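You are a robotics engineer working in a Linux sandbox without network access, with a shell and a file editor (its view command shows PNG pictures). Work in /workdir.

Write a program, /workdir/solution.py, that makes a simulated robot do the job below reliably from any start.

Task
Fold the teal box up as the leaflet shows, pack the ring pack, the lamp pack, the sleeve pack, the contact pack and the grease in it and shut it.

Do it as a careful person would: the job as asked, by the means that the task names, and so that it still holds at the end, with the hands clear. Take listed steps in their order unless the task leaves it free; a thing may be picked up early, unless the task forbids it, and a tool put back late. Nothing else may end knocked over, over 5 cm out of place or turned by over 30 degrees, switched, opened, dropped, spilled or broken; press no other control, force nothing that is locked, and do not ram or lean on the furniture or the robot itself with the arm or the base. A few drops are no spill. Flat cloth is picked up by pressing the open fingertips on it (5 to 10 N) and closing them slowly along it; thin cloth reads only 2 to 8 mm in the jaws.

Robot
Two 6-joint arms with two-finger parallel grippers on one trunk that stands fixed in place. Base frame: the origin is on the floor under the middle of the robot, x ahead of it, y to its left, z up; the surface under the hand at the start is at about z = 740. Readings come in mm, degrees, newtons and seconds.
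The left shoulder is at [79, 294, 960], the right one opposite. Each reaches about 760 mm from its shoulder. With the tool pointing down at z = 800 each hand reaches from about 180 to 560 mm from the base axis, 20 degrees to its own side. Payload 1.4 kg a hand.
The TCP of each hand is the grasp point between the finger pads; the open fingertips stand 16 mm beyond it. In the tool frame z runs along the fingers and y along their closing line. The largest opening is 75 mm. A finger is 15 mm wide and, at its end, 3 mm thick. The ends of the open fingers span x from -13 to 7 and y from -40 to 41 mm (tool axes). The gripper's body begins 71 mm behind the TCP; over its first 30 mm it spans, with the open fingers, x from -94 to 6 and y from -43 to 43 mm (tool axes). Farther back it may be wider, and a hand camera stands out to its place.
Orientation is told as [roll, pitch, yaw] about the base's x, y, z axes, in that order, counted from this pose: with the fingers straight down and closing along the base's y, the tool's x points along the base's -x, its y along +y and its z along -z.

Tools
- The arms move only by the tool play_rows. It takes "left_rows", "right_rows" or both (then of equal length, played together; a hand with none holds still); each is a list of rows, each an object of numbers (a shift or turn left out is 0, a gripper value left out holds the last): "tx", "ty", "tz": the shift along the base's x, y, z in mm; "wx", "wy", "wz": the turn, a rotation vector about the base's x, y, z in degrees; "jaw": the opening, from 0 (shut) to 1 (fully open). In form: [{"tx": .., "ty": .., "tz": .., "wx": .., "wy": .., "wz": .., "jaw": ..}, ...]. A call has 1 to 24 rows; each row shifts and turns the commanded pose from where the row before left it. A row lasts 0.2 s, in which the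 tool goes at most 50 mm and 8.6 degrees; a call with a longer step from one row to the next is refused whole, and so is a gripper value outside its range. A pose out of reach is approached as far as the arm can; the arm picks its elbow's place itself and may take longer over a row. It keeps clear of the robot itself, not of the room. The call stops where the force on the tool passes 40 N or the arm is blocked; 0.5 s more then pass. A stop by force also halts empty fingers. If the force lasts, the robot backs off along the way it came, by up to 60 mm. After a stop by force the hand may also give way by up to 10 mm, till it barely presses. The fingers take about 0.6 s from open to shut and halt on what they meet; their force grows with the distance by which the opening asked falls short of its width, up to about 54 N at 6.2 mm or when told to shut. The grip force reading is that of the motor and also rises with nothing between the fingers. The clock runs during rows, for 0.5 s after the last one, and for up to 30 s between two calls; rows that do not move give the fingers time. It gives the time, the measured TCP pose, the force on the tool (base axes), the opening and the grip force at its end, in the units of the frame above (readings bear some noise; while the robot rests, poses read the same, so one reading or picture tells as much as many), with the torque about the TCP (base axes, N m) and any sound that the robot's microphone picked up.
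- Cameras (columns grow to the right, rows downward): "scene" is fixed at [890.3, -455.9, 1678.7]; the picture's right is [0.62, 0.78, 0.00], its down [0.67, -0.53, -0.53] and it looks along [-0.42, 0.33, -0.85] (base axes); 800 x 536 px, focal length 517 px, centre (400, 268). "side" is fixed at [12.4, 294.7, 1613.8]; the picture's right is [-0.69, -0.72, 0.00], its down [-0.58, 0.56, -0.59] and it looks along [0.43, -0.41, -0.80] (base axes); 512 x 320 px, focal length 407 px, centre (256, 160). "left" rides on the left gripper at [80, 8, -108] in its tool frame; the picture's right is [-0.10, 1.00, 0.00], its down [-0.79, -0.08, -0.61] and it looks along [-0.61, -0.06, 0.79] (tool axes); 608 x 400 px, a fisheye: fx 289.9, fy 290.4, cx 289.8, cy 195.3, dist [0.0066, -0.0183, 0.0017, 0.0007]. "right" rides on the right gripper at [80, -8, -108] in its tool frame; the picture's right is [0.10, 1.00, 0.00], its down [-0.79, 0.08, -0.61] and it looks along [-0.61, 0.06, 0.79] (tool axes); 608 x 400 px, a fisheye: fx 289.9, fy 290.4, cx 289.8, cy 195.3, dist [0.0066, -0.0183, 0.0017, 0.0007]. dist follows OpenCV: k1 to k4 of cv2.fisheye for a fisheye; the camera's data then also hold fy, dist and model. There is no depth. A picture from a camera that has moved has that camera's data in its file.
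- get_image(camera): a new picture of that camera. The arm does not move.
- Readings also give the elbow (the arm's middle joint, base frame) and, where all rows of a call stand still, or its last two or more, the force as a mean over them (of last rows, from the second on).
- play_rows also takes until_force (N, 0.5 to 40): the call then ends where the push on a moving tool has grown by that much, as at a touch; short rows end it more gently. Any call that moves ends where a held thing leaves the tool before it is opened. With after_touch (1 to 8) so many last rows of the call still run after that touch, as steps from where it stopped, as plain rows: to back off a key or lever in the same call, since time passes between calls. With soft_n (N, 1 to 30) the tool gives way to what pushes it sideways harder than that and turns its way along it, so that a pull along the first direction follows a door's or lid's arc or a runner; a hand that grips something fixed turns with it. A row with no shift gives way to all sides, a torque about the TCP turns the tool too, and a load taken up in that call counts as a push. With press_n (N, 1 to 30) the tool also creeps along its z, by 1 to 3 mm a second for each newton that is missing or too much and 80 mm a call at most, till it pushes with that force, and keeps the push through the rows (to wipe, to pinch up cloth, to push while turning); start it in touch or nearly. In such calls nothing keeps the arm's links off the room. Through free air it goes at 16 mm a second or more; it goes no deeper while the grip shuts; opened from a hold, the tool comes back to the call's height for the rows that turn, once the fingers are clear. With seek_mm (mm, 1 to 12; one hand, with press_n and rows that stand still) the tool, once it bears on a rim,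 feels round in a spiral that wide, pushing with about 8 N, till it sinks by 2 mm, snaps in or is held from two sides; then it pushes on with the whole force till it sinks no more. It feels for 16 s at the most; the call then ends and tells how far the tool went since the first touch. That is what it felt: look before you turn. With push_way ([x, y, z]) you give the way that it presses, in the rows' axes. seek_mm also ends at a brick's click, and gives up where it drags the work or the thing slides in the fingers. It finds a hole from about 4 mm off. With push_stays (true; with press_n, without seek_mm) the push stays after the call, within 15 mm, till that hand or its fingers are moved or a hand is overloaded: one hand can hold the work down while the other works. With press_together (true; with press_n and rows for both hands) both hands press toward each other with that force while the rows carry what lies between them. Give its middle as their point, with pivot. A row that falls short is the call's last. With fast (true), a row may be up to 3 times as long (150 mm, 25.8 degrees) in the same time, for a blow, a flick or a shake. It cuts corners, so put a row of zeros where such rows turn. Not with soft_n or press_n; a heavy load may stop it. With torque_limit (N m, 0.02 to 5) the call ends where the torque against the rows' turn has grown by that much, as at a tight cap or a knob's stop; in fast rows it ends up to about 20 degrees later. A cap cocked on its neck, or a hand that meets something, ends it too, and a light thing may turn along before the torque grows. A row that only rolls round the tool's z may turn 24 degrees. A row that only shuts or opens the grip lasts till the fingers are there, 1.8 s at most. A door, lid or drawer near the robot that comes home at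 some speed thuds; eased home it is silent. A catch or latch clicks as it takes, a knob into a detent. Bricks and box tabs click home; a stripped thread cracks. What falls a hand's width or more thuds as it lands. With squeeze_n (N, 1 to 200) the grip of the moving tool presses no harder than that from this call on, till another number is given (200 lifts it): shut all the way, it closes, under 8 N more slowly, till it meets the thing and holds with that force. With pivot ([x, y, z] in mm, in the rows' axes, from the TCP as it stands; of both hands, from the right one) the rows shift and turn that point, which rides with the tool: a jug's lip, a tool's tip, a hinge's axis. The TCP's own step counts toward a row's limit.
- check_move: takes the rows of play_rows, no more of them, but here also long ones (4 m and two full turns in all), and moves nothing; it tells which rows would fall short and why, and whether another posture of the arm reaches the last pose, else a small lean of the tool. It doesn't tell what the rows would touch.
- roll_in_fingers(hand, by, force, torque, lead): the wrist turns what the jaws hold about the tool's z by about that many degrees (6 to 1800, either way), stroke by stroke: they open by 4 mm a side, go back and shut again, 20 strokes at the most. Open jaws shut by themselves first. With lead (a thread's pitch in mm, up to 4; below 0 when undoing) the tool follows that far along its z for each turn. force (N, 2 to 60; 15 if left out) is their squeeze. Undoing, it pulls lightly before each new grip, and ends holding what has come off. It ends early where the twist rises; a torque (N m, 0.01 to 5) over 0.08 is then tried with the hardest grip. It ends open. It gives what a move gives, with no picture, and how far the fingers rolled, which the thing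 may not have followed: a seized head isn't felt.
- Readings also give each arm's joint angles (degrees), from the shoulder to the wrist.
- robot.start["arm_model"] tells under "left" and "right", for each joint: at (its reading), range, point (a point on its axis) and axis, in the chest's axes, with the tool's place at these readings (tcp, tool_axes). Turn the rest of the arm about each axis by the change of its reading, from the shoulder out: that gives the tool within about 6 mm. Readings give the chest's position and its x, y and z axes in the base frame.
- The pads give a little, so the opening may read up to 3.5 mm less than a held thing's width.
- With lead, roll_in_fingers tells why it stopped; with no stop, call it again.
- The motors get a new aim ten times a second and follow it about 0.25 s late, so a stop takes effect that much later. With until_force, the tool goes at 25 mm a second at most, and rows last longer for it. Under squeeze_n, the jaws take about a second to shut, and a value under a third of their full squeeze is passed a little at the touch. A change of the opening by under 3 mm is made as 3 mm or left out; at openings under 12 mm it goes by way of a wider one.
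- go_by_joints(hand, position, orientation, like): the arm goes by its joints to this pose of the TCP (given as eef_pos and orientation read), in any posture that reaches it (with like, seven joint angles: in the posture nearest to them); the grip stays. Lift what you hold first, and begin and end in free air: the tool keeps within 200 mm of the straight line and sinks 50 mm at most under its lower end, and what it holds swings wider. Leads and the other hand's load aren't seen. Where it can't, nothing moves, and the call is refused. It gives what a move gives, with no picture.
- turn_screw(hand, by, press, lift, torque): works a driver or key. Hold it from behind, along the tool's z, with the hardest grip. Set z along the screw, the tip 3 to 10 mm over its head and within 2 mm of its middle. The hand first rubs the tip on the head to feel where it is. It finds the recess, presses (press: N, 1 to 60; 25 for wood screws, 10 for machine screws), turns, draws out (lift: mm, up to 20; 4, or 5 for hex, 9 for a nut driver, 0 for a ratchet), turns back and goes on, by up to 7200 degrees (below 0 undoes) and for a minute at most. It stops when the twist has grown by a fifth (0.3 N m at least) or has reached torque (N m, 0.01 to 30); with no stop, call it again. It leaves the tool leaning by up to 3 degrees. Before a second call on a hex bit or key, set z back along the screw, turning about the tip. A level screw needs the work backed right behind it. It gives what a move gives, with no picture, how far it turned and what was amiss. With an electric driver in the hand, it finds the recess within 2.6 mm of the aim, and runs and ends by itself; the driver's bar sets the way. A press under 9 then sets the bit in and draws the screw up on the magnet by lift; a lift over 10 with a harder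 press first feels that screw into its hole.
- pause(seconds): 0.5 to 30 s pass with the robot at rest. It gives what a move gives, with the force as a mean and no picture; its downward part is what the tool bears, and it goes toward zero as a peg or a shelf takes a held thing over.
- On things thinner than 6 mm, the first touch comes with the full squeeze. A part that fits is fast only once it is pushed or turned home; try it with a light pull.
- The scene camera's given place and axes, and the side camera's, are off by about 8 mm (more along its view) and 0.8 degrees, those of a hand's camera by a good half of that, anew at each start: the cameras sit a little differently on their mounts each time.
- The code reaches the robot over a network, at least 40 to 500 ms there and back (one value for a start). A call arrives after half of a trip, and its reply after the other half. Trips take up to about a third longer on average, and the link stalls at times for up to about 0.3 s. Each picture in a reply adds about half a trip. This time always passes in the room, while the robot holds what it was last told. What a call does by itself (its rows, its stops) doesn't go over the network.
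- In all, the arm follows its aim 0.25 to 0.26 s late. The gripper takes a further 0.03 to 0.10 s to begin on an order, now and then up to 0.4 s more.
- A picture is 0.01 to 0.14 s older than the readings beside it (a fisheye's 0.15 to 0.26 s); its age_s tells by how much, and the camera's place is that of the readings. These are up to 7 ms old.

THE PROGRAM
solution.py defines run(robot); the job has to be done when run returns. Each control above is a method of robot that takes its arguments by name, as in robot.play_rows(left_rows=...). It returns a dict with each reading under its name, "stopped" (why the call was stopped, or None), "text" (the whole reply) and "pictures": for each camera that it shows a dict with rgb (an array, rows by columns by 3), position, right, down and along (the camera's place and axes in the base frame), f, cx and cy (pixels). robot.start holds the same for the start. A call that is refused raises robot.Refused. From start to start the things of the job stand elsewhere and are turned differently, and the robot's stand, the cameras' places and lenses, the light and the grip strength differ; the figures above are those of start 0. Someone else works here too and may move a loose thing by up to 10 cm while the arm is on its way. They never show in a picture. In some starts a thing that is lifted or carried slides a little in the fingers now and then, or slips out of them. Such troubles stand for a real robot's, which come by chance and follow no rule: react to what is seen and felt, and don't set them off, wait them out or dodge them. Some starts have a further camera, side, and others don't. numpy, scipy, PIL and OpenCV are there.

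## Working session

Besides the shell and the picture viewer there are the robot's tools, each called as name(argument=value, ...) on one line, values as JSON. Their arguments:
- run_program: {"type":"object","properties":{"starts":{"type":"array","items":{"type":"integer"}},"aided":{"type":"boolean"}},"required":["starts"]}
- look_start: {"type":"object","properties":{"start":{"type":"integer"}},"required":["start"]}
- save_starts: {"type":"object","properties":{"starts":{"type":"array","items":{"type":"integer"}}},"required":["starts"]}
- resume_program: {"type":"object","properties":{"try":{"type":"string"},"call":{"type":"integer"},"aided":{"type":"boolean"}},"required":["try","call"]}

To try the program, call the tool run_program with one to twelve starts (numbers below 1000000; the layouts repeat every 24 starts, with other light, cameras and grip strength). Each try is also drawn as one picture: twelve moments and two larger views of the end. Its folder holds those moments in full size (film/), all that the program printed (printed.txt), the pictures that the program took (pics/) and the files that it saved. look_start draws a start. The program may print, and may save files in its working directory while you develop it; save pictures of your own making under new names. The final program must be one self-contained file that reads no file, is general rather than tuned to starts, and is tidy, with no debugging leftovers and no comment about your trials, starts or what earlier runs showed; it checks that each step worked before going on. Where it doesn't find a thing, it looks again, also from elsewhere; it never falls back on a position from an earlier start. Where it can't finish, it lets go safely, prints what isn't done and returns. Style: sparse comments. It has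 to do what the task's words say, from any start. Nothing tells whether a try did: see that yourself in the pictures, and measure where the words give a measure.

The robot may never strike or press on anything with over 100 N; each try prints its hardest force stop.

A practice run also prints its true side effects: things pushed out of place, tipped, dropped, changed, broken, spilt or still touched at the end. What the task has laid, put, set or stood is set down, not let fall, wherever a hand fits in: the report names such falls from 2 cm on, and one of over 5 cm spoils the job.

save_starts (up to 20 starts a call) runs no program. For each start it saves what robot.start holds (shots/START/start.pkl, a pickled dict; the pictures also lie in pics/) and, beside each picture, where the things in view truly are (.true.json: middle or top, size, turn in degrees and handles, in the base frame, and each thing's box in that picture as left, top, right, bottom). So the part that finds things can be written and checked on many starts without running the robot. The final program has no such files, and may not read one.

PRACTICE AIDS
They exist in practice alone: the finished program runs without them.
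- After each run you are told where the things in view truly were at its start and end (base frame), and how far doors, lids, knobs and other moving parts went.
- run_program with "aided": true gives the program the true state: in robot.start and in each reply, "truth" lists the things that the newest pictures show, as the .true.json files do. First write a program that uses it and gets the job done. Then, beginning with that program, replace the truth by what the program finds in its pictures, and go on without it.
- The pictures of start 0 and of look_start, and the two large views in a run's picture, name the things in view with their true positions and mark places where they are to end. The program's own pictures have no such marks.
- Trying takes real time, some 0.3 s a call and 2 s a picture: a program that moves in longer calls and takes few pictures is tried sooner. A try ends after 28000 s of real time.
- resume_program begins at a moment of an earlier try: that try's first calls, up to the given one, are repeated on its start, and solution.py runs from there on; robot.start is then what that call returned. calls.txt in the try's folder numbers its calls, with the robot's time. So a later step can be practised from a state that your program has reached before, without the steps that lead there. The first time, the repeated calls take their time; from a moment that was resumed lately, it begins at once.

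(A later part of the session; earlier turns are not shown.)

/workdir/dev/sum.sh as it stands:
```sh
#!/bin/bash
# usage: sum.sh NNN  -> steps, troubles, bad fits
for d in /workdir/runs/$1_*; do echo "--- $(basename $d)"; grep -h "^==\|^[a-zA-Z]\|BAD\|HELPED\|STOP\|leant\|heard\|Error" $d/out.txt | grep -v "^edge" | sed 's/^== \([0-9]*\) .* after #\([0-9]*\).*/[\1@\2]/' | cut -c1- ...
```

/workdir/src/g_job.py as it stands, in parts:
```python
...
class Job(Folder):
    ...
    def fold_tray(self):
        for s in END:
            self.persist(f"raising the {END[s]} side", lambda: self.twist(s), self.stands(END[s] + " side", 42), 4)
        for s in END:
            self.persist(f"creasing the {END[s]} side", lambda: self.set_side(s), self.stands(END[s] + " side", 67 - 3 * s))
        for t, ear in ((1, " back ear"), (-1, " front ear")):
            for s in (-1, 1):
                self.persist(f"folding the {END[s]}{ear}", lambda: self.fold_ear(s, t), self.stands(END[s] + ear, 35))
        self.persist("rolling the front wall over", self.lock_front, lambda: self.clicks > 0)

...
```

run_program(starts=[0,5,6,7,13,16,18,19,21,22], aided=true)

```text
start 0: the program ran to its end; ended at 962 s after 439 calls; force stops 0; side effects: none; picture: runs/076_start0/film.png
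truly, at the start (base frame, mm): teal box middle [464.0, -137.0, 741.0], turned -149.0 degrees; ring pack middle [296.0, 226.0, 750.0], turned 136.0 degrees; teal box inside top [465.0, -139.0, 743.0], turned -149.0 degrees; lamp pack middle [571.0, 108.0, 751.0], turned -140.0 degrees; sleeve pack middle [414.0, 221.0, 750.0], turned -38.0 degrees; contact pack middle [291.0, 35.0, 749.0], turned 37.0 degrees; grease middle [317.0, 124.0, 750.0], turned 35.0 degrees; teal box right front ear middle [297.0, -107.0, 741.0], turned to -0.0 degrees (shut 90.0, open 0.0); teal box right side middle [355.0, -204.0, 741.0], turned to 0.0 degrees (shut 90.0, open 0.0); teal box front wall middle [406.0, -40.0, 741.0], turned to -0.0 degrees (shut 90.0, open 0.0); teal box wall top middle [391.0, -15.0, 741.0], turned to -0.0 degrees (shut 90.0, open 0.0); teal box inner wall middle [376.0, 10.0, 741.0], turned to -0.0 degrees (shut 90.0, open 0.0); green patch plug middle [369.0, 333.0, 745.0], turned -78.0 degrees; green patch lead middle [252.0, 367.0, 743.0]; teal box right back ear middle [413.0, -300.0, 741.0], turned to 0.0 degrees (shut 90.0, open 0.0); teal box left front ear middle [516.0, 25.0, 741.0], turned to -0.0 degrees (shut 90.0, open 0.0)
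truly, at the end (base frame, mm): teal box middle [376.0, -79.0, 741.0], turned -162.0 degrees; ring pack middle [436.0, -96.0, 753.0], turned 108.0 degrees; teal box inside top [376.0, -80.0, 743.0], turned -162.0 degrees; lamp pack middle [371.0, -53.0, 754.0], turned 109.0 degrees; sleeve pack middle [420.0, -28.0, 753.0], turned -72.0 degrees; contact pack middle [316.0, -66.0, 752.0], turned 108.0 degrees; grease middle [350.0, -132.0, 754.0], turned 97.0 degrees; teal box right lid wing middle [332.0, -250.0, 856.0], turned to 97.3 degrees (shut 90.0, open 0.0); teal box lid flap middle [434.0, -258.0, 935.0], turned to 64.9 degrees (shut 90.0, open 0.0); teal box lid middle [427.0, -237.0, 844.0], turned to 30.0 degrees (shut 90.0, open 0.0); green patch plug middle [369.0, 333.0, 745.0], turned -78.0 degrees; teal box right back ear middle [332.0, -180.0, 769.0], turned to 90.9 degrees (shut 90.0, open 0.0); teal box left lid wing middle [511.0, -192.0, 856.0], turned to 99.1 degrees (shut 90.0, open 0.0); green patch lead middle [252.0, 367.0, 743.0]; teal box back wall middle [409.0, -182.0, 756.0], turned to 33.9 degrees (shut 90.0, open 0.0); green patch plug middle [346.0, 445.0, 745.0], turned -78.0 degrees
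truly, parts that move: teal box right front ear turns from 90 (shut) to 0 (open) degrees: -0 at the start, -27.2 to 139.1 on the way, 89.6 at the end; teal box right side turns from 90 (shut) to 0 (open) degrees: 0 at the start, 0 to 147.6 on the way, 88.6 at the end; teal box front wall turns from 90 (shut) to 0 (open) degrees: -0 at the start, -1.9 to 90.5 on the way, 89.7 at the end; teal box wall top turns from 90 (shut) to 0 (open) degrees: -0 at the start, -0.3 to 80.3 on the way, 74.3 at the end; teal box inner wall turns from 90 (shut) to 0 (open) degrees: -0 at the start, -0.1 to 110.2 on the way, 104.7 at the end; teal box right back ear turns from 90 (shut) to 0 (open) degrees: 0 at the start, -26.2 to 172 on the way, 90.9 at the end; teal box left front ear turns from 90 (shut) to 0 (open) degrees: -0 at the start, -2.9 to 123 on the way, 89.6 at the end; teal box back wall turns from 90 (shut) to 0 (open) degrees: -0 at the start, -6.6 to 90.5 on the way, 33.9 at the end

start 5: the program ran to its end; ended at 788 s after 423 calls; force stops 0; side effects: none; picture: runs/076_start5/film.png
truly, at the start (base frame, mm): teal box middle [546.0, -212.0, 741.0], turned 166.0 degrees; ring pack middle [459.0, 217.0, 750.0], turned -58.0 degrees; teal box inside top [545.0, -214.0, 743.0], turned 166.0 degrees; lamp pack middle [565.0, 241.0, 751.0], turned -107.0 degrees; sleeve pack middle [346.0, 141.0, 750.0], turned -54.0 degrees; contact pack middle [511.0, 88.0, 749.0], turned 32.0 degrees; grease middle [326.0, 63.0, 750.0], turned 128.0 degrees; green patch plug middle [405.0, 298.0, 745.0], turned -78.0 degrees; green patch lead middle [287.0, 332.0, 743.0]; teal box right side middle [421.0, -182.0, 741.0], turned to 0.0 degrees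 (shut 90.0, open 0.0); teal box right front ear middle [448.0, -72.0, 741.0], turned to -0.0 degrees (shut 90.0, open 0.0); teal box right back ear middle [395.0, -291.0, 741.0], turned to 0.0 degrees (shut 90.0, open 0.0); green patch plug middle [382.0, 410.0, 745.0], turned -78.0 degrees; blue patch plug middle [374.0, 455.0, 746.0], turned -78.0 degrees; teal box right lid wing middle [378.0, -403.0, 741.0], turned to 0.0 degrees (shut 90.0, open 0.0); teal box front wall middle [572.0, -102.0, 741.0], turned to -0.0 degrees (shut 90.0, open 0.0)
truly, at the end (base frame, mm): teal box middle [390.0, -35.0, 741.0], turned -147.0 degrees; ring pack middle [450.0, -42.0, 753.0], turned -57.0 degrees; teal box inside top [390.0, -36.0, 743.0], turned -147.0 degrees; lamp pack middle [374.0, -10.0, 754.0], turned 124.0 degrees; sleeve pack middle [419.0, 27.0, 753.0], turned -56.0 degrees; contact pack middle [323.0, -38.0, 752.0], turned -57.0 degrees; grease middle [373.0, -90.0, 754.0], turned -127.0 degrees; green patch lead middle [287.0, 332.0, 743.0]; green patch plug middle [405.0, 298.0, 745.0], turned -78.0 degrees; green patch plug middle [382.0, 410.0, 745.0], turned -78.0 degrees; teal box right back ear middle [373.0, -143.0, 768.0], turned to 92.0 degrees (shut 90.0, open 0.0); blue patch plug middle [374.0, 455.0, 746.0], turned -78.0 degrees; teal box right lid wing middle [313.0, -89.0, 772.0], turned to 97.6 degrees (shut 90.0, open 0.0); teal box right side middle [304.0, -90.0, 768.0], turned to 89.8 degrees (shut 90.0, open 0.0); teal box back wall middle [437.0, -108.0, 768.0], turned to 87.9 degrees (shut 90.0, open 0.0); blue patch lead middle [255.0, 489.0, 743.0]
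truly, parts that move: teal box right side turns from 90 (shut) to 0 (open) degrees: 0 at the start, 0 to 145.5 on the way, 89.8 at the end; teal box right front ear turns from 90 (shut) to 0 (open) degrees: -0 at the start, -22.3 to 137 on the way, 89.6 at the end; teal box right back ear turns from 90 (shut) to 0 (open) degrees: 0 at the start, -21 to 172 on the way, 92 at the end; teal box right lid wing turns from 90 (shut) to 0 (open) degrees: 0 at the start, 0 to 172 on the way, 97.6 at the end; teal box front wall turns from 90 (shut) to 0 (open) degrees: -0 at the start, -0.1 to 90.5 on the way, 89.6 at the end; teal box back wall turns from 90 (shut) to 0 (open) degrees: -0 at the start, -6.5 to 87.9 on the way, 87.9 at the end; teal box lid turns from 90 (shut) to 0 (open) degrees: 0 at the start, -1.7 to 93.6 on the way, 93.6 at the end; teal box lid flap turns from 90 (shut) to 0 (open) degrees: 0 at the start, 0 to 132.7 on the way, 86.3 at the end

start 6: the program ran to its end; ended at 942 s after 442 calls; force stops 0; side effects: none; picture: runs/076_start6/film.png
truly, at the start (base frame, mm): teal box middle [528.0, -286.0, 741.0], turned 162.0 degrees; ring pack middle [369.0, -65.0, 750.0], turned 51.0 degrees; teal box inside top [528.0, -287.0, 743.0], turned 162.0 degrees; lamp pack middle [593.0, -9.0, 751.0], turned -178.0 degrees; sleeve pack middle [512.0, 82.0, 750.0], turned -125.0 degrees; contact pack middle [311.0, 108.0, 749.0], turned 90.0 degrees; grease middle [466.0, -10.0, 750.0], turned 24.0 degrees; teal box right side middle [406.0, -246.0, 741.0], turned to 0.0 degrees (shut 90.0, open 0.0); teal box right back ear middle [372.0, -354.0, 741.0], turned to 0.0 degrees (shut 90.0, open 0.0); teal box right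 front ear middle [441.0, -139.0, 741.0], turned to -0.0 degrees (shut 90.0, open 0.0); teal box back wall middle [494.0, -393.0, 741.0], turned to -0.0 degrees (shut 90.0, open 0.0); teal box right lid wing middle [348.0, -463.0, 741.0], turned to 0.0 degrees (shut 90.0, open 0.0); teal box front wall middle [563.0, -178.0, 741.0], turned to -0.0 degrees (shut 90.0, open 0.0); green patch lead middle [323.0, 226.0, 743.0]; teal box wall top middle [572.0, -149.0, 741.0], turned to -0.0 degrees (shut 90.0, open 0.0); teal box lid middle [461.0, -496.0, 741.0], turned to 0.0 degrees (shut 90.0, open 0.0)
truly, at the end (base frame, mm): teal box middle [392.0, -34.0, 741.0], turned -149.0 degrees; ring pack middle [454.0, -36.0, 753.0], turned -58.0 degrees; teal box inside top [393.0, -35.0, 743.0], turned -149.0 degrees; lamp pack middle [374.0, -5.0, 754.0], turned 122.0 degrees; sleeve pack middle [423.0, 26.0, 753.0], turned 123.0 degrees; contact pack middle [326.0, -37.0, 752.0], turned 122.0 degrees; grease middle [374.0, -91.0, 754.0], turned -88.0 degrees; green patch lead middle [323.0, 226.0, 743.0]; green patch plug middle [417.0, 303.0, 745.0], turned -78.0 degrees; blue patch plug middle [410.0, 349.0, 746.0], turned -78.0 degrees; blue patch lead middle [290.0, 383.0, 743.0]; teal box right back ear middle [373.0, -142.0, 768.0], turned to 91.4 degrees (shut 90.0, open 0.0); green patch plug middle [440.0, 192.0, 745.0], turned -78.0 degrees; blue patch plug middle [387.0, 461.0, 746.0], turned -78.0 degrees; teal box right lid wing middle [314.0, -86.0, 771.0], turned to 97.7 degrees (shut 90.0, open 0.0); teal box right side middle [305.0, -87.0, 768.0], turned to 89.7 degrees (shut 90.0, open 0.0)
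truly, parts that move: teal box right side turns from 90 (shut) to 0 (open) degrees: 0 at the start, -0.1 to 147 on the way, 89.7 at the end; teal box right back ear turns from 90 (shut) to 0 (open) degrees: 0 at the start, -24.9 to 172 on the way, 91.4 at the end; teal box right front ear turns from 90 (shut) to 0 (open) degrees: -0 at the start, -26 to 135.9 on the way, 89.6 at the end; teal box back wall turns from 90 (shut) to 0 (open) degrees: -0 at the start, -2.7 to 90.6 on the way, 87.9 at the end; teal box right lid wing turns from 90 (shut) to 0 (open) degrees: 0 at the start, 0 to 172 on the way, 97.7 at the end; teal box front wall turns from 90 (shut) to 0 (open) degrees: -0 at the start, -0.2 to 90.5 on the way, 89.6 at the end; teal box wall top turns from 90 (shut) to 0 (open) degrees: -0 at the start, -0.2 to 81.1 on the way, 77.7 at the end; teal box lid turns from 90 (shut) to 0 (open) degrees: 0 at the start, -1.5 to 94 on the way, 94 at the end

start 7: the program ran to its end; ended at 806 s after 381 calls; force stops 0; side effects: none; picture: runs/076_start7/film.png
truly, at the start (base frame, mm): teal box middle [504.0, -145.0, 741.0], turned 171.0 degrees; ring pack middle [630.0, 179.0, 750.0], turned 137.0 degrees; teal box inside top [504.0, -147.0, 743.0], turned 171.0 degrees; lamp pack middle [548.0, 314.0, 751.0], turned -74.0 degrees; sleeve pack middle [408.0, 271.0, 750.0], turned -46.0 degrees; contact pack middle [353.0, 197.0, 749.0], turned -17.0 degrees; grease middle [313.0, 89.0, 750.0], turned -116.0 degrees; teal box right side middle [377.0, -125.0, 741.0], turned to 0.0 degrees (shut 90.0, open 0.0); teal box right front ear middle [395.0, -14.0, 741.0], turned to -0.0 degrees (shut 90.0, open 0.0); green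 patch plug middle [405.0, 369.0, 745.0], turned -78.0 degrees; teal box right back ear middle [360.0, -237.0, 741.0], turned to 0.0 degrees (shut 90.0, open 0.0); green patch lead middle [287.0, 403.0, 743.0]; teal box front wall middle [521.0, -33.0, 741.0], turned to -0.0 degrees (shut 90.0, open 0.0); teal box wall top middle [526.0, -3.0, 741.0], turned to -0.0 degrees (shut 90.0, open 0.0); teal box inner wall middle [531.0, 26.0, 741.0], turned to -0.0 degrees (shut 90.0, open 0.0); teal box back wall middle [487.0, -257.0, 741.0], turned to -0.0 degrees (shut 90.0, open 0.0)
truly, at the end (base frame, mm): teal box middle [406.0, -36.0, 741.0], turned -148.0 degrees; ring pack middle [473.0, -39.0, 753.0], turned 123.0 degrees; teal box inside top [407.0, -37.0, 743.0], turned -148.0 degrees; lamp pack middle [393.0, -13.0, 754.0], turned -57.0 degrees; sleeve pack middle [436.0, 25.0, 753.0], turned -57.0 degrees; contact pack middle [342.0, -41.0, 752.0], turned -58.0 degrees; green patch plug middle [405.0, 369.0, 745.0], turned -78.0 degrees; green patch lead middle [287.0, 403.0, 743.0]; teal box right back ear middle [387.0, -144.0, 768.0], turned to 92.9 degrees (shut 90.0, open 0.0); teal box right lid wing middle [328.0, -89.0, 773.0], turned to 98.1 degrees (shut 90.0, open 0.0); teal box right side middle [319.0, -90.0, 768.0], turned to 89.7 degrees (shut 90.0, open 0.0); green patch plug middle [382.0, 480.0, 745.0], turned -78.0 degrees; teal box back wall middle [452.0, -110.0, 768.0], turned to 88.0 degrees (shut 90.0, open 0.0); teal box left front ear middle [423.0, 73.0, 768.0], turned to 89.6 degrees (shut 90.0, open 0.0); teal box lid middle [409.0, -42.0, 793.0], turned to 92.7 degrees (shut 90.0, open 0.0); blue patch plug middle [374.0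, 526.0, 746.0], turned -78.0 degrees
truly, parts that move: teal box right side turns from 90 (shut) to 0 (open) degrees: 0 at the start, 0 to 148.1 on the way, 89.7 at the end; teal box right front ear turns from 90 (shut) to 0 (open) degrees: -0 at the start, -27.9 to 139.9 on the way, 89.6 at the end; teal box right back ear turns from 90 (shut) to 0 (open) degrees: 0 at the start, -27.5 to 172 on the way, 92.9 at the end; teal box front wall turns from 90 (shut) to 0 (open) degrees: -0 at the start, -0.2 to 90.6 on the way, 89.7 at the end; teal box wall top turns from 90 (shut) to 0 (open) degrees: -0 at the start, -0.1 to 80.1 on the way, 74.3 at the end; teal box inner wall turns from 90 (shut) to 0 (open) degrees: -0 at the start, -0 to 110.3 on the way, 104.6 at the end; teal box back wall turns from 90 (shut) to 0 (open) degrees: -0 at the start, -2.8 to 89.9 on the way, 88 at the end; teal box right lid wing turns from 90 (shut) to 0 (open) degrees: 0 at the start, 0 to 172 on the way, 98.1 at the end

start 13: the program ran to its end; ended at 778 s after 383 calls; force stops 1, the hardest at 40 N; side effects: kit grease was dropped, not set down; grease was let fall 7 cm into its place; picture: runs/076_start13/film.png
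truly, at the start (base frame, mm): teal box middle [486.0, -186.0, 741.0], turned 170.0 degrees; ring pack middle [543.0, 123.0, 750.0], turned -108.0 degrees; teal box inside top [486.0, -188.0, 743.0], turned 170.0 degrees; lamp pack middle [618.0, 331.0, 751.0], turned -155.0 degrees; sleeve pack middle [419.0, 131.0, 750.0], turned -66.0 degrees; contact pack middle [547.0, 244.0, 749.0], turned -49.0 degrees; grease middle [426.0, 280.0, 750.0], turned -129.0 degrees; blue patch lead middle [255.0, 559.0, 743.0]; teal box right front ear middle [379.0, -54.0, 741.0], turned to -0.0 degrees (shut 90.0, open 0.0); blue patch plug middle [351.0, 637.0, 746.0], turned -78.0 degrees; teal box right side middle [360.0, -165.0, 741.0], turned to 0.0 degrees (shut 90.0, open 0.0); blue patch plug middle [374.0, 526.0, 746.0], turned -78.0 degrees; purple patch plug middle [341.0, 682.0, 746.0], turned -78.0 degrees; green patch plug middle [382.0, 480.0, 745.0], turned -78.0 degrees; green patch lead middle [287.0, 403.0, 743.0]; teal box front wall middle [505.0, -75.0, 741.0], turned to -0.0 degrees (shut 90.0, open 0.0)
truly, at the end (base frame, mm): teal box middle [397.0, -28.0, 741.0], turned -153.0 degrees; ring pack middle [458.0, -45.0, 753.0], turned -68.0 degrees; teal box inside top [398.0, -29.0, 743.0], turned -153.0 degrees; lamp pack middle [618.0, 331.0, 751.0], turned -155.0 degrees; sleeve pack middle [332.0, 166.0, 750.0], turned -27.0 degrees; contact pack middle [547.0, 244.0, 749.0], turned -49.0 degrees; grease middle [391.0, -40.0, 754.0], turned 81.0 degrees; teal box right lid wing middle [396.0, -236.0, 840.0], turned to 97.6 degrees (shut 90.0, open 0.0); teal box lid flap middle [512.0, -255.0, 892.0], turned to 66.3 degrees (shut 90.0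, open 0.0); teal box lid middle [485.0, -202.0, 822.0], turned to 0.8 degrees (shut 90.0, open 0.0); green patch plug middle [405.0, 369.0, 745.0], turned -78.0 degrees; green patch lead middle [287.0, 403.0, 743.0]; teal box right back ear middle [369.0, -133.0, 769.0], turned to 94.1 degrees (shut 90.0, open 0.0); green patch plug middle [382.0, 480.0, 745.0], turned -78.0 degrees; teal box back wall middle [446.0, -124.0, 757.0], turned to 36.2 degrees (shut 90.0, open 0.0); teal box right side middle [306.0, -74.0, 768.0], turned to 88.8 degrees (shut 90.0, open 0.0)
truly, parts that move: teal box right front ear turns from 90 (shut) to 0 (open) degrees: -0 at the start, -29.9 to 140.1 on the way, 89.6 at the end; teal box right side turns from 90 (shut) to 0 (open) degrees: 0 at the start, -0.1 to 148.8 on the way, 88.8 at the end; teal box front wall turns from 90 (shut) to 0 (open) degrees: -0 at the start, -0.2 to 90.5 on the way, 89.6 at the end; teal box right back ear turns from 90 (shut) to 0 (open) degrees: 0 at the start, -29 to 172 on the way, 94.1 at the end; teal box right lid wing turns from 90 (shut) to 0 (open) degrees: 0 at the start, 0 to 172 on the way, 97.6 at the end; teal box back wall turns from 90 (shut) to 0 (open) degrees: -0 at the start, -2.6 to 36.2 on the way, 36.2 at the end; teal box lid turns from 90 (shut) to 0 (open) degrees: 0 at the start, -3.3 to 19.7 on the way, 0.8 at the end; teal box lid flap turns from 90 (shut) to 0 (open) degrees: 0 at the start, 0 to 133.4 on the way, 66.3 at the end

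start 16: the program ran to its end; ended at 778 s after 395 calls; force stops 0; side effects: none; picture: runs/076_start16/film.png
truly, at the start (base frame, mm): teal box middle [479.0, -214.0, 741.0], turned 169.0 degrees; ring pack middle [473.0, 182.0, 750.0], turned -50.0 degrees; teal box inside top [479.0, -215.0, 743.0], turned 169.0 degrees; lamp pack middle [343.0, 200.0, 751.0], turned -26.0 degrees; sleeve pack middle [560.0, 153.0, 750.0], turned 24.0 degrees; contact pack middle [283.0, -18.0, 749.0], turned 116.0 degrees; grease middle [332.0, 84.0, 750.0], turned 159.0 degrees; teal box right side middle [353.0, -189.0, 741.0], turned to 0.0 degrees (shut 90.0, open 0.0); teal box right front ear middle [375.0, -79.0, 741.0], turned to -0.0 degrees (shut 90.0, open 0.0); blue patch plug middle [339.0, 490.0, 746.0], turned -78.0 degrees; green patch plug middle [346.0, 445.0, 745.0], turned -78.0 degrees; blue patch lead middle [220.0, 524.0, 743.0]; green patch lead middle [252.0, 367.0, 743.0]; teal box right back ear middle [332.0, -299.0, 741.0], turned to 0.0 degrees (shut 90.0, open 0.0); teal box front wall middle [501.0, -102.0, 741.0], turned to -0.0 degrees (shut 90.0, open 0.0); teal box wall top middle [507.0, -73.0, 741.0], turned to -0.0 degrees (shut 90.0, open 0.0)
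truly, at the end (base frame, mm): teal box middle [399.0, -26.0, 741.0], turned -151.0 degrees; ring pack middle [462.0, -37.0, 753.0], turned -61.0 degrees; teal box inside top [400.0, -27.0, 743.0], turned -151.0 degrees; lamp pack middle [386.0, 0.0, 754.0], turned -60.0 degrees; sleeve pack middle [432.0, 32.0, 753.0], turned -60.0 degrees; contact pack middle [334.0, -23.0, 752.0], turned 119.0 degrees; green patch plug middle [369.0, 333.0, 745.0], turned -78.0 degrees; green patch lead middle [252.0, 367.0, 743.0]; teal box right back ear middle [376.0, -133.0, 768.0], turned to 91.9 degrees (shut 90.0, open 0.0); green patch plug middle [346.0, 445.0, 745.0], turned -78.0 degrees; blue patch plug middle [339.0, 490.0, 746.0], turned -78.0 degrees; teal box right lid wing middle [319.0, -74.0, 774.0], turned to 98.4 degrees (shut 90.0, open 0.0); teal box back wall middle [442.0, -102.0, 768.0], turned to 87.8 degrees (shut 90.0, open 0.0); teal box right side middle [310.0, -75.0, 768.0], turned to 89.8 degrees (shut 90.0, open 0.0); teal box wall top middle [359.0, 47.0, 795.0], turned to 83.1 degrees (shut 90.0, open 0.0); teal box left front ear middle [422.0, 82.0, 768.0], turned to 89.6 degrees (shut 90.0, open 0.0)
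truly, parts that move: teal box right side turns from 90 (shut) to 0 (open) degrees: 0 at the start, 0 to 145.7 on the way, 89.8 at the end; teal box right front ear turns from 90 (shut) to 0 (open) degrees: -0 at the start, -21.5 to 137.3 on the way, 89.6 at the end; teal box right back ear turns from 90 (shut) to 0 (open) degrees: 0 at the start, -20.6 to 172 on the way, 91.9 at the end; teal box front wall turns from 90 (shut) to 0 (open) degrees: -0 at the start, -0.1 to 90.5 on the way, 89.5 at the end; teal box wall top turns from 90 (shut) to 0 (open) degrees: -0 at the start, -0.6 to 97.6 on the way, 83.1 at the end; teal box right lid wing turns from 90 (shut) to 0 (open) degrees: 0 at the start, 0 to 172 on the way, 98.4 at the end; teal box back wall turns from 90 (shut) to 0 (open) degrees: -0 at the start, -6.9 to 90.6 on the way, 87.8 at the end; teal box lid turns from 90 (shut) to 0 (open) degrees: 0 at the start, 0 to 92.4 on the way, 92.4 at the end

start 18: the program ran to its end; ended at 560 s after 280 calls; force stops 0; side effects: none; picture: runs/076_start18/film.png
truly, at the start (base frame, mm): teal box middle [506.0, -183.0, 741.0], turned -157.0 degrees; ring pack middle [388.0, 179.0, 750.0], turned -68.0 degrees; teal box inside top [506.0, -185.0, 743.0], turned -157.0 degrees; lamp pack middle [520.0, 99.0, 751.0], turned -173.0 degrees; sleeve pack middle [394.0, 67.0, 750.0], turned 46.0 degrees; contact pack middle [625.0, 222.0, 749.0], turned 28.0 degrees; grease middle [278.0, 76.0, 750.0], turned 1.0 degrees; teal box right front ear middle [344.0, -129.0, 741.0], turned to -0.0 degrees (shut 90.0, open 0.0); green patch plug middle [405.0, 298.0, 745.0], turned -78.0 degrees; green patch lead middle [287.0,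 332.0, 743.0]; teal box wall top middle [450.0, -51.0, 741.0], turned to -0.0 degrees (shut 90.0, open 0.0); teal box inner wall middle [439.0, -24.0, 741.0], turned to -0.0 degrees (shut 90.0, open 0.0); teal box front wall middle [462.0, -79.0, 741.0], turned to -0.0 degrees (shut 90.0, open 0.0); teal box right side middle [387.0, -233.0, 741.0], turned to 0.0 degrees (shut 90.0, open 0.0); green patch plug middle [382.0, 410.0, 745.0], turned -78.0 degrees; blue patch plug middle [374.0, 455.0, 746.0], turned -78.0 degrees
truly, at the end (base frame, mm): teal box middle [416.0, -212.0, 742.0], turned -161.0 degrees; ring pack middle [388.0, 179.0, 750.0], turned -68.0 degrees; teal box inside top [416.0, -214.0, 743.0], turned -161.0 degrees; lamp pack middle [511.0, 120.0, 751.0], turned 157.0 degrees; sleeve pack middle [471.0, 205.0, 750.0], turned -14.0 degrees; contact pack middle [625.0, 222.0, 749.0], turned 28.0 degrees; grease middle [284.0, 122.0, 751.0], turned 6.0 degrees; teal box right back ear middle [364.0, -331.0, 776.0], turned to 63.8 degrees (shut 90.0, open 0.0); teal box right side middle [310.0, -248.0, 766.0], turned to 67.2 degrees (shut 90.0, open 0.0); green patch lead middle [287.0, 332.0, 743.0]; green patch plug middle [405.0, 298.0, 745.0], turned -78.0 degrees; teal box right front ear middle [305.0, -152.0, 777.0], turned to 72.3 degrees (shut 90.0, open 0.0); green patch plug middle [382.0, 410.0, 745.0], turned -78.0 degrees; teal box back wall middle [452.0, -319.0, 742.0], turned to -0.0 degrees (shut 90.0, open 0.0); blue patch plug middle [374.0, 455.0, 746.0], turned -78.0 degrees; teal box right lid wing middle [377.0, -462.0, 748.0], turned to 0.1 degrees (shut 90.0, open 0.0)
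truly, parts that move: teal box right front ear turns from 90 (shut) to 0 (open) degrees: -0 at the start, -21.6 to 138.1 on the way, 72.3 at the end; teal box wall top turns from 90 (shut) to 0 (open) degrees: -0 at the start, -0.9 to 68 on the way, 19.8 at the end; teal box inner wall turns from 90 (shut) to 0 (open) degrees: -0 at the start, -0 to 114.2 on the way, 67.7 at the end; teal box front wall turns from 90 (shut) to 0 (open) degrees: -0 at the start, -0.4 to 90.5 on the way, 22.2 at the end; teal box right side turns from 90 (shut) to 0 (open) degrees: 0 at the start, -0.1 to 145.6 on the way, 67.2 at the end; teal box right back ear turns from 90 (shut) to 0 (open) degrees: 0 at the start, -20.3 to 123.6 on the way, 63.8 at the end; teal box right lid wing turns from 90 (shut) to 0 (open) degrees: 0 at the start, 0 to 0.1 on the way, 0.1 at the end; teal box back wall turns from 90 (shut) to 0 (open) degrees: -0 at the start, -2.6 to 3.6 on the way, -0 at the end

start 19: the program ran to its end; ended at 541 s after 269 calls; force stops 0; side effects: none; picture: runs/076_start19/film.png
truly, at the start (base frame, mm): teal box middle [499.0, -243.0, 741.0], turned -171.0 degrees; ring pack middle [547.0, 10.0, 750.0], turned -5.0 degrees; teal box inside top [499.0, -245.0, 743.0], turned -171.0 degrees; lamp pack middle [668.0, 81.0, 751.0], turned -96.0 degrees; sleeve pack middle [580.0, 156.0, 750.0], turned -138.0 degrees; contact pack middle [395.0, -5.0, 749.0], turned -141.0 degrees; grease middle [442.0, 129.0, 750.0], turned -89.0 degrees; blue patch plug middle [351.0, 496.0, 746.0], turned -78.0 degrees; purple patch plug middle [341.0, 541.0, 746.0], turned -78.0 degrees; blue patch plug middle [374.0, 384.0, 746.0], turned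 -78.0 degrees; blue patch lead middle [255.0, 418.0, 743.0]; teal box right front ear middle [355.0, -153.0, 741.0], turned to -0.0 degrees (shut 90.0, open 0.0); green patch plug middle [382.0, 339.0, 745.0], turned -78.0 degrees; teal box right side middle [373.0, -264.0, 741.0], turned to 0.0 degrees (shut 90.0, open 0.0); teal box wall top middle [476.0, -102.0, 741.0], turned to -0.0 degrees (shut 90.0, open 0.0); teal box front wall middle [481.0, -132.0, 741.0], turned to -0.0 degrees (shut 90.0, open 0.0)
truly, at the end (base frame, mm): teal box middle [433.0, -205.0, 742.0], turned -169.0 degrees; ring pack middle [502.0, 114.0, 750.0], turned -23.0 degrees; teal box inside top [433.0, -207.0, 743.0], turned -169.0 degrees; lamp pack middle [668.0, 81.0, 751.0], turned -96.0 degrees; sleeve pack middle [580.0, 156.0, 750.0], turned -138.0 degrees; contact pack middle [267.0, 113.0, 749.0], turned 102.0 degrees; grease middle [339.0, 166.0, 751.0], turned 165.0 degrees; teal box right back ear middle [376.0, -313.0, 770.0], turned to 66.5 degrees (shut 90.0, open 0.0); teal box right side middle [331.0, -225.0, 768.0], turned to 85.0 degrees (shut 90.0, open 0.0); green patch lead middle [287.0, 261.0, 743.0]; green patch plug middle [382.0, 339.0, 745.0], turned -78.0 degrees; blue patch plug middle [374.0, 384.0, 746.0], turned -78.0 degrees; green patch plug middle [405.0, 227.0, 745.0], turned -78.0 degrees; teal box back wall middle [455.0, -316.0, 742.0], turned to -0.0 degrees (shut 90.0, open 0.0); teal box right front ear middle [343.0, -135.0, 770.0], turned to 83.3 degrees (shut 90.0, open 0.0); blue patch lead middle [255.0, 418.0, 743.0]
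truly, parts that move: teal box right front ear turns from 90 (shut) to 0 (open) degrees: -0 at the start, -25.9 to 138.7 on the way, 83.3 at the end; teal box right side turns from 90 (shut) to 0 (open) degrees: 0 at the start, -0.1 to 147.1 on the way, 85 at the end; teal box wall top turns from 90 (shut) to 0 (open) degrees: -0 at the start, -0.1 to 76.2 on the way, 30 at the end; teal box front wall turns from 90 (shut) to 0 (open) degrees: -0 at the start, -0.4 to 90.5 on the way, 51 at the end; teal box right back ear turns from 90 (shut) to 0 (open) degrees: 0 at the start, -24.8 to 127.2 on the way, 66.5 at the end; teal box right lid wing turns from 90 (shut) to 0 (open) degrees: 0 at the start, 0 to 0.1 on the way, 0.1 at the end; teal box back wall turns from 90 (shut) to 0 (open) degrees: -0 at the start, -6.6 to 3.6 on the way, -0 at the end; teal box inner wall turns from 90 (shut) to 0 (open) degrees: -0 at the start, -0 to 110.2 on the way, 63 at the end

start 21: the program ran to its end; ended at 819 s after 457 calls; force stops 0; side effects: none; picture: runs/076_start21/film.png
truly, at the start (base frame, mm): teal box middle [517.0, -223.0, 741.0], turned 166.0 degrees; ring pack middle [328.0, -60.0, 750.0], turned -41.0 degrees; teal box inside top [516.0, -225.0, 743.0], turned 166.0 degrees; lamp pack middle [426.0, 131.0, 751.0], turned 132.0 degrees; sleeve pack middle [291.0, 95.0, 750.0], turned -56.0 degrees; contact pack middle [551.0, 87.0, 749.0], turned -39.0 degrees; grease middle [355.0, 29.0, 750.0], turned -178.0 degrees; teal box right side middle [393.0, -192.0, 741.0], turned to 0.0 degrees (shut 90.0, open 0.0); teal box right back ear middle [365.0, -301.0, 741.0], turned to 0.0 degrees (shut 90.0, open 0.0); teal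 box right front ear middle [421.0, -83.0, 741.0], turned to -0.0 degrees (shut 90.0, open 0.0); blue patch lead middle [255.0, 418.0, 743.0]; blue patch plug middle [351.0, 496.0, 746.0], turned -78.0 degrees; blue patch plug middle [374.0, 384.0, 746.0], turned -78.0 degrees; purple patch plug middle [341.0, 541.0, 746.0], turned -78.0 degrees; teal box back wall middle [489.0, -333.0, 741.0], turned to -0.0 degrees (shut 90.0, open 0.0); teal box front wall middle [545.0, -114.0, 741.0], turned to -0.0 degrees (shut 90.0, open 0.0)
truly, at the end (base frame, mm): teal box middle [394.0, -31.0, 741.0], turned -148.0 degrees; ring pack middle [455.0, -36.0, 753.0], turned -57.0 degrees; teal box inside top [395.0, -32.0, 743.0], turned -148.0 degrees; lamp pack middle [380.0, -8.0, 754.0], turned 119.0 degrees; sleeve pack middle [424.0, 28.0, 753.0], turned -56.0 degrees; contact pack middle [332.0, -37.0, 752.0], turned -57.0 degrees; grease middle [377.0, -86.0, 754.0], turned -12.0 degrees; green patch plug middle [382.0, 339.0, 745.0], turned -78.0 degrees; green patch lead middle [287.0, 261.0, 743.0]; blue patch plug middle [374.0, 384.0, 746.0], turned -78.0 degrees; green patch plug middle [405.0, 227.0, 745.0], turned -78.0 degrees; teal box right back ear middle [377.0, -139.0, 768.0], turned to 91.4 degrees (shut 90.0, open 0.0); blue patch lead middle [255.0, 418.0, 743.0]; teal box right lid wing middle [317.0, -84.0, 772.0], turned to 98.2 degrees (shut 90.0, open 0.0); teal box right side middle [308.0, -85.0, 768.0], turned to 89.6 degrees (shut 90.0, open 0.0); blue patch plug middle [351.0, 496.0, 746.0], turned -78.0 degrees
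truly, parts that move: teal box right side turns from 90 (shut) to 0 (open) degrees: 0 at the start, 0 to 145.5 on the way, 89.6 at the end; teal box right back ear turns from 90 (shut) to 0 (open) degrees: 0 at the start, -19.9 to 172 on the way, 91.4 at the end; teal box right front ear turns from 90 (shut) to 0 (open) degrees: -0 at the start, -20.8 to 136.3 on the way, 89.6 at the end; teal box back wall turns from 90 (shut) to 0 (open) degrees: -0 at the start, -6.8 to 88.9 on the way, 88.9 at the end; teal box front wall turns from 90 (shut) to 0 (open) degrees: -0 at the start, -0.4 to 90.6 on the way, 89.5 at the end; teal box right lid wing turns from 90 (shut) to 0 (open) degrees: 0 at the start, 0 to 172 on the way, 98.2 at the end; teal box lid turns from 90 (shut) to 0 (open) degrees: 0 at the start, -2.2 to 93.5 on the way, 93.5 at the end; teal box lid flap turns from 90 (shut) to 0 (open) degrees: 0 at the start, 0 to 133 on the way, 86.3 at the end

start 22: the program ran to its end; ended at 468 s after 246 calls; force stops 0; side effects: none; picture: runs/076_start22/film.png
truly, at the start (base frame, mm): teal box middle [514.0, -161.0, 741.0], turned 175.0 degrees; ring pack middle [541.0, 224.0, 750.0], turned 53.0 degrees; teal box inside top [514.0, -162.0, 743.0], turned 175.0 degrees; lamp pack middle [420.0, 229.0, 751.0], turned 116.0 degrees; sleeve pack middle [346.0, 43.0, 750.0], turned 21.0 degrees; contact pack middle [543.0, 108.0, 749.0], turned -44.0 degrees; grease middle [313.0, 160.0, 750.0], turned 113.0 degrees; teal box right front ear middle [396.0, -38.0, 741.0], turned to -0.0 degrees (shut 90.0, open 0.0); teal box right side middle [386.0, -150.0, 741.0], turned to 0.0 degrees (shut 90.0, open 0.0); teal box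 right back ear middle [377.0, -262.0, 741.0], turned to 0.0 degrees (shut 90.0, open 0.0); teal box front wall middle [523.0, -48.0, 741.0], turned to -0.0 degrees (shut 90.0, open 0.0); teal box wall top middle [526.0, -18.0, 741.0], turned to -0.0 degrees (shut 90.0, open 0.0); teal box inner wall middle [528.0, 11.0, 741.0], turned to -0.0 degrees (shut 90.0, open 0.0); teal box back wall middle [505.0, -274.0, 741.0], turned to -0.0 degrees (shut 90.0, open 0.0); green patch plug middle [405.0, 369.0, 745.0], turned -78.0 degrees; green patch lead middle [287.0, 403.0, 743.0]
truly, at the end (base frame, mm): teal box middle [439.0, -207.0, 742.0], turned -169.0 degrees; ring pack middle [541.0, 224.0, 750.0], turned 53.0 degrees; teal box inside top [439.0, -208.0, 743.0], turned -169.0 degrees; lamp pack middle [420.0, 229.0, 751.0], turned 116.0 degrees; sleeve pack middle [321.0, 247.0, 750.0], turned -13.0 degrees; contact pack middle [543.0, 108.0, 749.0], turned -44.0 degrees; grease middle [313.0, 160.0, 750.0], turned 113.0 degrees; teal box right back ear middle [381.0, -316.0, 770.0], turned to 63.0 degrees (shut 90.0, open 0.0); teal box right side middle [338.0, -226.0, 768.0], turned to 86.6 degrees (shut 90.0, open 0.0); green patch plug middle [405.0, 369.0, 745.0], turned -78.0 degrees; green patch lead middle [287.0, 403.0, 743.0]; teal box back wall middle [460.0, -318.0, 742.0], turned to -0.0 degrees (shut 90.0, open 0.0); teal box right front ear middle [348.0, -130.0, 770.0], turned to 71.3 degrees (shut 90.0, open 0.0); teal box right lid wing middle [366.0, -449.0, 747.0], turned to 0.0 degrees (shut 90.0, open 0.0); teal box left back ear middle [538.0, -288.0, 772.0], turned to 58.3 degrees (shut 90.0, open 0.0); green patch plug middle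 [382.0, 480.0, 745.0], turned -78.0 degrees
truly, parts that move: teal box right front ear turns from 90 (shut) to 0 (open) degrees: -0 at the start, -27.9 to 135.5 on the way, 71.3 at the end; teal box right side turns from 90 (shut) to 0 (open) degrees: 0 at the start, -0.1 to 148.2 on the way, 86.6 at the end; teal box right back ear turns from 90 (shut) to 0 (open) degrees: 0 at the start, -27.8 to 121.7 on the way, 63 at the end; teal box front wall turns from 90 (shut) to 0 (open) degrees: -0 at the start, -0.2 to 90.5 on the way, 14.5 at the end; teal box wall top turns from 90 (shut) to 0 (open) degrees: -0 at the start, -0.1 to 69.3 on the way, 21.8 at the end; teal box inner wall turns from 90 (shut) to 0 (open) degrees: -0 at the start, -1 to 112.1 on the way, 30.2 at the end; teal box back wall turns from 90 (shut) to 0 (open) degrees: -0 at the start, -2.6 to 3.6 on the way, -0 at the end; teal box right lid wing turns from 90 (shut) to 0 (open) degrees: 0 at the start, 0 to 0.1 on the way, 0 at the end
```

```bash
cd /workdir; dev/sum.sh 076 100 | sed 's/\[1@13\]//; s/#[0-9]* press_tabs t=[0-9]* //g; s/ l\[[^[]*e\[[^[]*F\[[^[]*//g; s/rolling the front wall over/FRONT/g' | cut -c1-900
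```

```text
--- 076_start0
 [2@37] [3@73] [4@98] [5@116] [6@128] [7@138] [8@143] [9@150] [10@155] ['heard: click, click'][11@187] [12@205] [13@218] [14@231] [15@242] [16@268] [17@292] [18@308] #319 carry_to t=722 STOP stopped in row 5 (left hand): the held thing left the tool; the comman ['he #332 carry_to t=748 STOP stopped in row 4 (left hand): the held thing left the tool; the comman l[-1 #345 carry_to t=776 STOP stopped in row 4 (left hand): the held thing left the tool; the comman l[-1 [19@364] [20@380] [21@396] [22@413] DONE real 67.55344278812409 
--- 076_start13
 [2@29] [3@65] [4@97] [5@115] [6@127] [7@132] [8@137] [9@144] [10@149] ['heard: click, click'][11@181] [12@199] [13@212] [14@225] [15@236] [16@283] STOP stopped in row 8 (left hand): the force on the tool passed its limit a l[ raising the back wall: stopped in row 8 (left hand): the force on the tool passed its limit at 40 N  [17@314] [18@331] packing the grease: a pose was out of reach packing the grease: a pose was out of reach Not done: packing the grease (it failed every time), and all that comes after it. 
--- 076_start16
 [2@37] [3@73] [4@98] [5@113] [6@125] [7@135] [8@140] [9@147] [10@152] ['heard: click, click'][11@183] [12@201] [13@214] [14@227] [15@238] [16@264] [17@288] [18@304] [19@320] [20@337] [21@354] [22@370] DONE real 55.64041681289673 
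--- 076_start18
 [2@50] [3@81] [4@107] [5@122] [6@134] [7@139] [8@144] [9@151] [10@156] FRONT: the inner wall is not down FRONT: the inner wall is not down  fit left BAD 117/149 e[-1.4 -4. -0.4] RFe:86/73 T:-6/19 I:16/63 F:79/22 R:90/67 RBe:24/64 LFe:74/64 FRONT: the blank could not be slid into place Not done: FRONT (it failed every time), and all that comes after it. 
--- 076_start19
 [2@49] [3@79] [4@104] [5@121] [6@134] [7@144] [8@149] [9@156] [10@161] FRONT: a pose was out of reach FRONT: the inner wall is not down FRONT: the inner wall is not down Not done: FRONT (it failed every time), and all that comes after it. 
--- 076_start21
 [2@81] [3@117] [4@143] [5@158] [6@171] [7@181] [8@186] [9@193] [10@198] ['heard: click, click'][11@246] [12@264] [13@277] [14@290] [15@301] [16@328] [17@352] [18@368] [19@384] [20@400] [21@416] [22@432] DONE real 57.24261053800583 
--- 076_start22
 [2@25] [3@61] [4@92] [5@110] [6@123] [7@128] [8@133] [9@140] [10@145] FRONT: the inner wall is not down FRONT: the inner wall is not down FRONT: the front wall fell back Not done: FRONT (it failed every time), and all that comes after it. 
--- 076_start5
 [2@49] [3@85] [4@121] [5@139] [6@151] [7@161] [8@166] [9@173] [10@178] ['heard: click, click'][11@209] [12@227] [13@240] [14@253] [15@264] [16@290] [17@314] [18@334] [19@350] [20@366] [21@382] [22@398] DONE real 57.99695827960968 
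--- 076_start6
 [2@74] [3@116] [4@147] [5@165] [6@179] [7@184] [8@189] [9@196] [10@201] ['heard: click, click'][11@233] [12@251] [13@264] [14@277] [15@288] [16@313] [17@337] [18@353] [19@369] [20@385] [21@401] [22@417] DONE real 67.02586407661438 
--- 076_start7
 [2@25] [3@55] [4@86] [5@105] [6@117] [7@122] [8@127] [9@134] [10@139] ['heard: click, click'][11@170] [12@188] [13@201] [14@214] [15@225] [16@251] [17@275] [18@292] [19@308] [20@324] [21@340] [22@356] DONE real 58.748248974482216 
```

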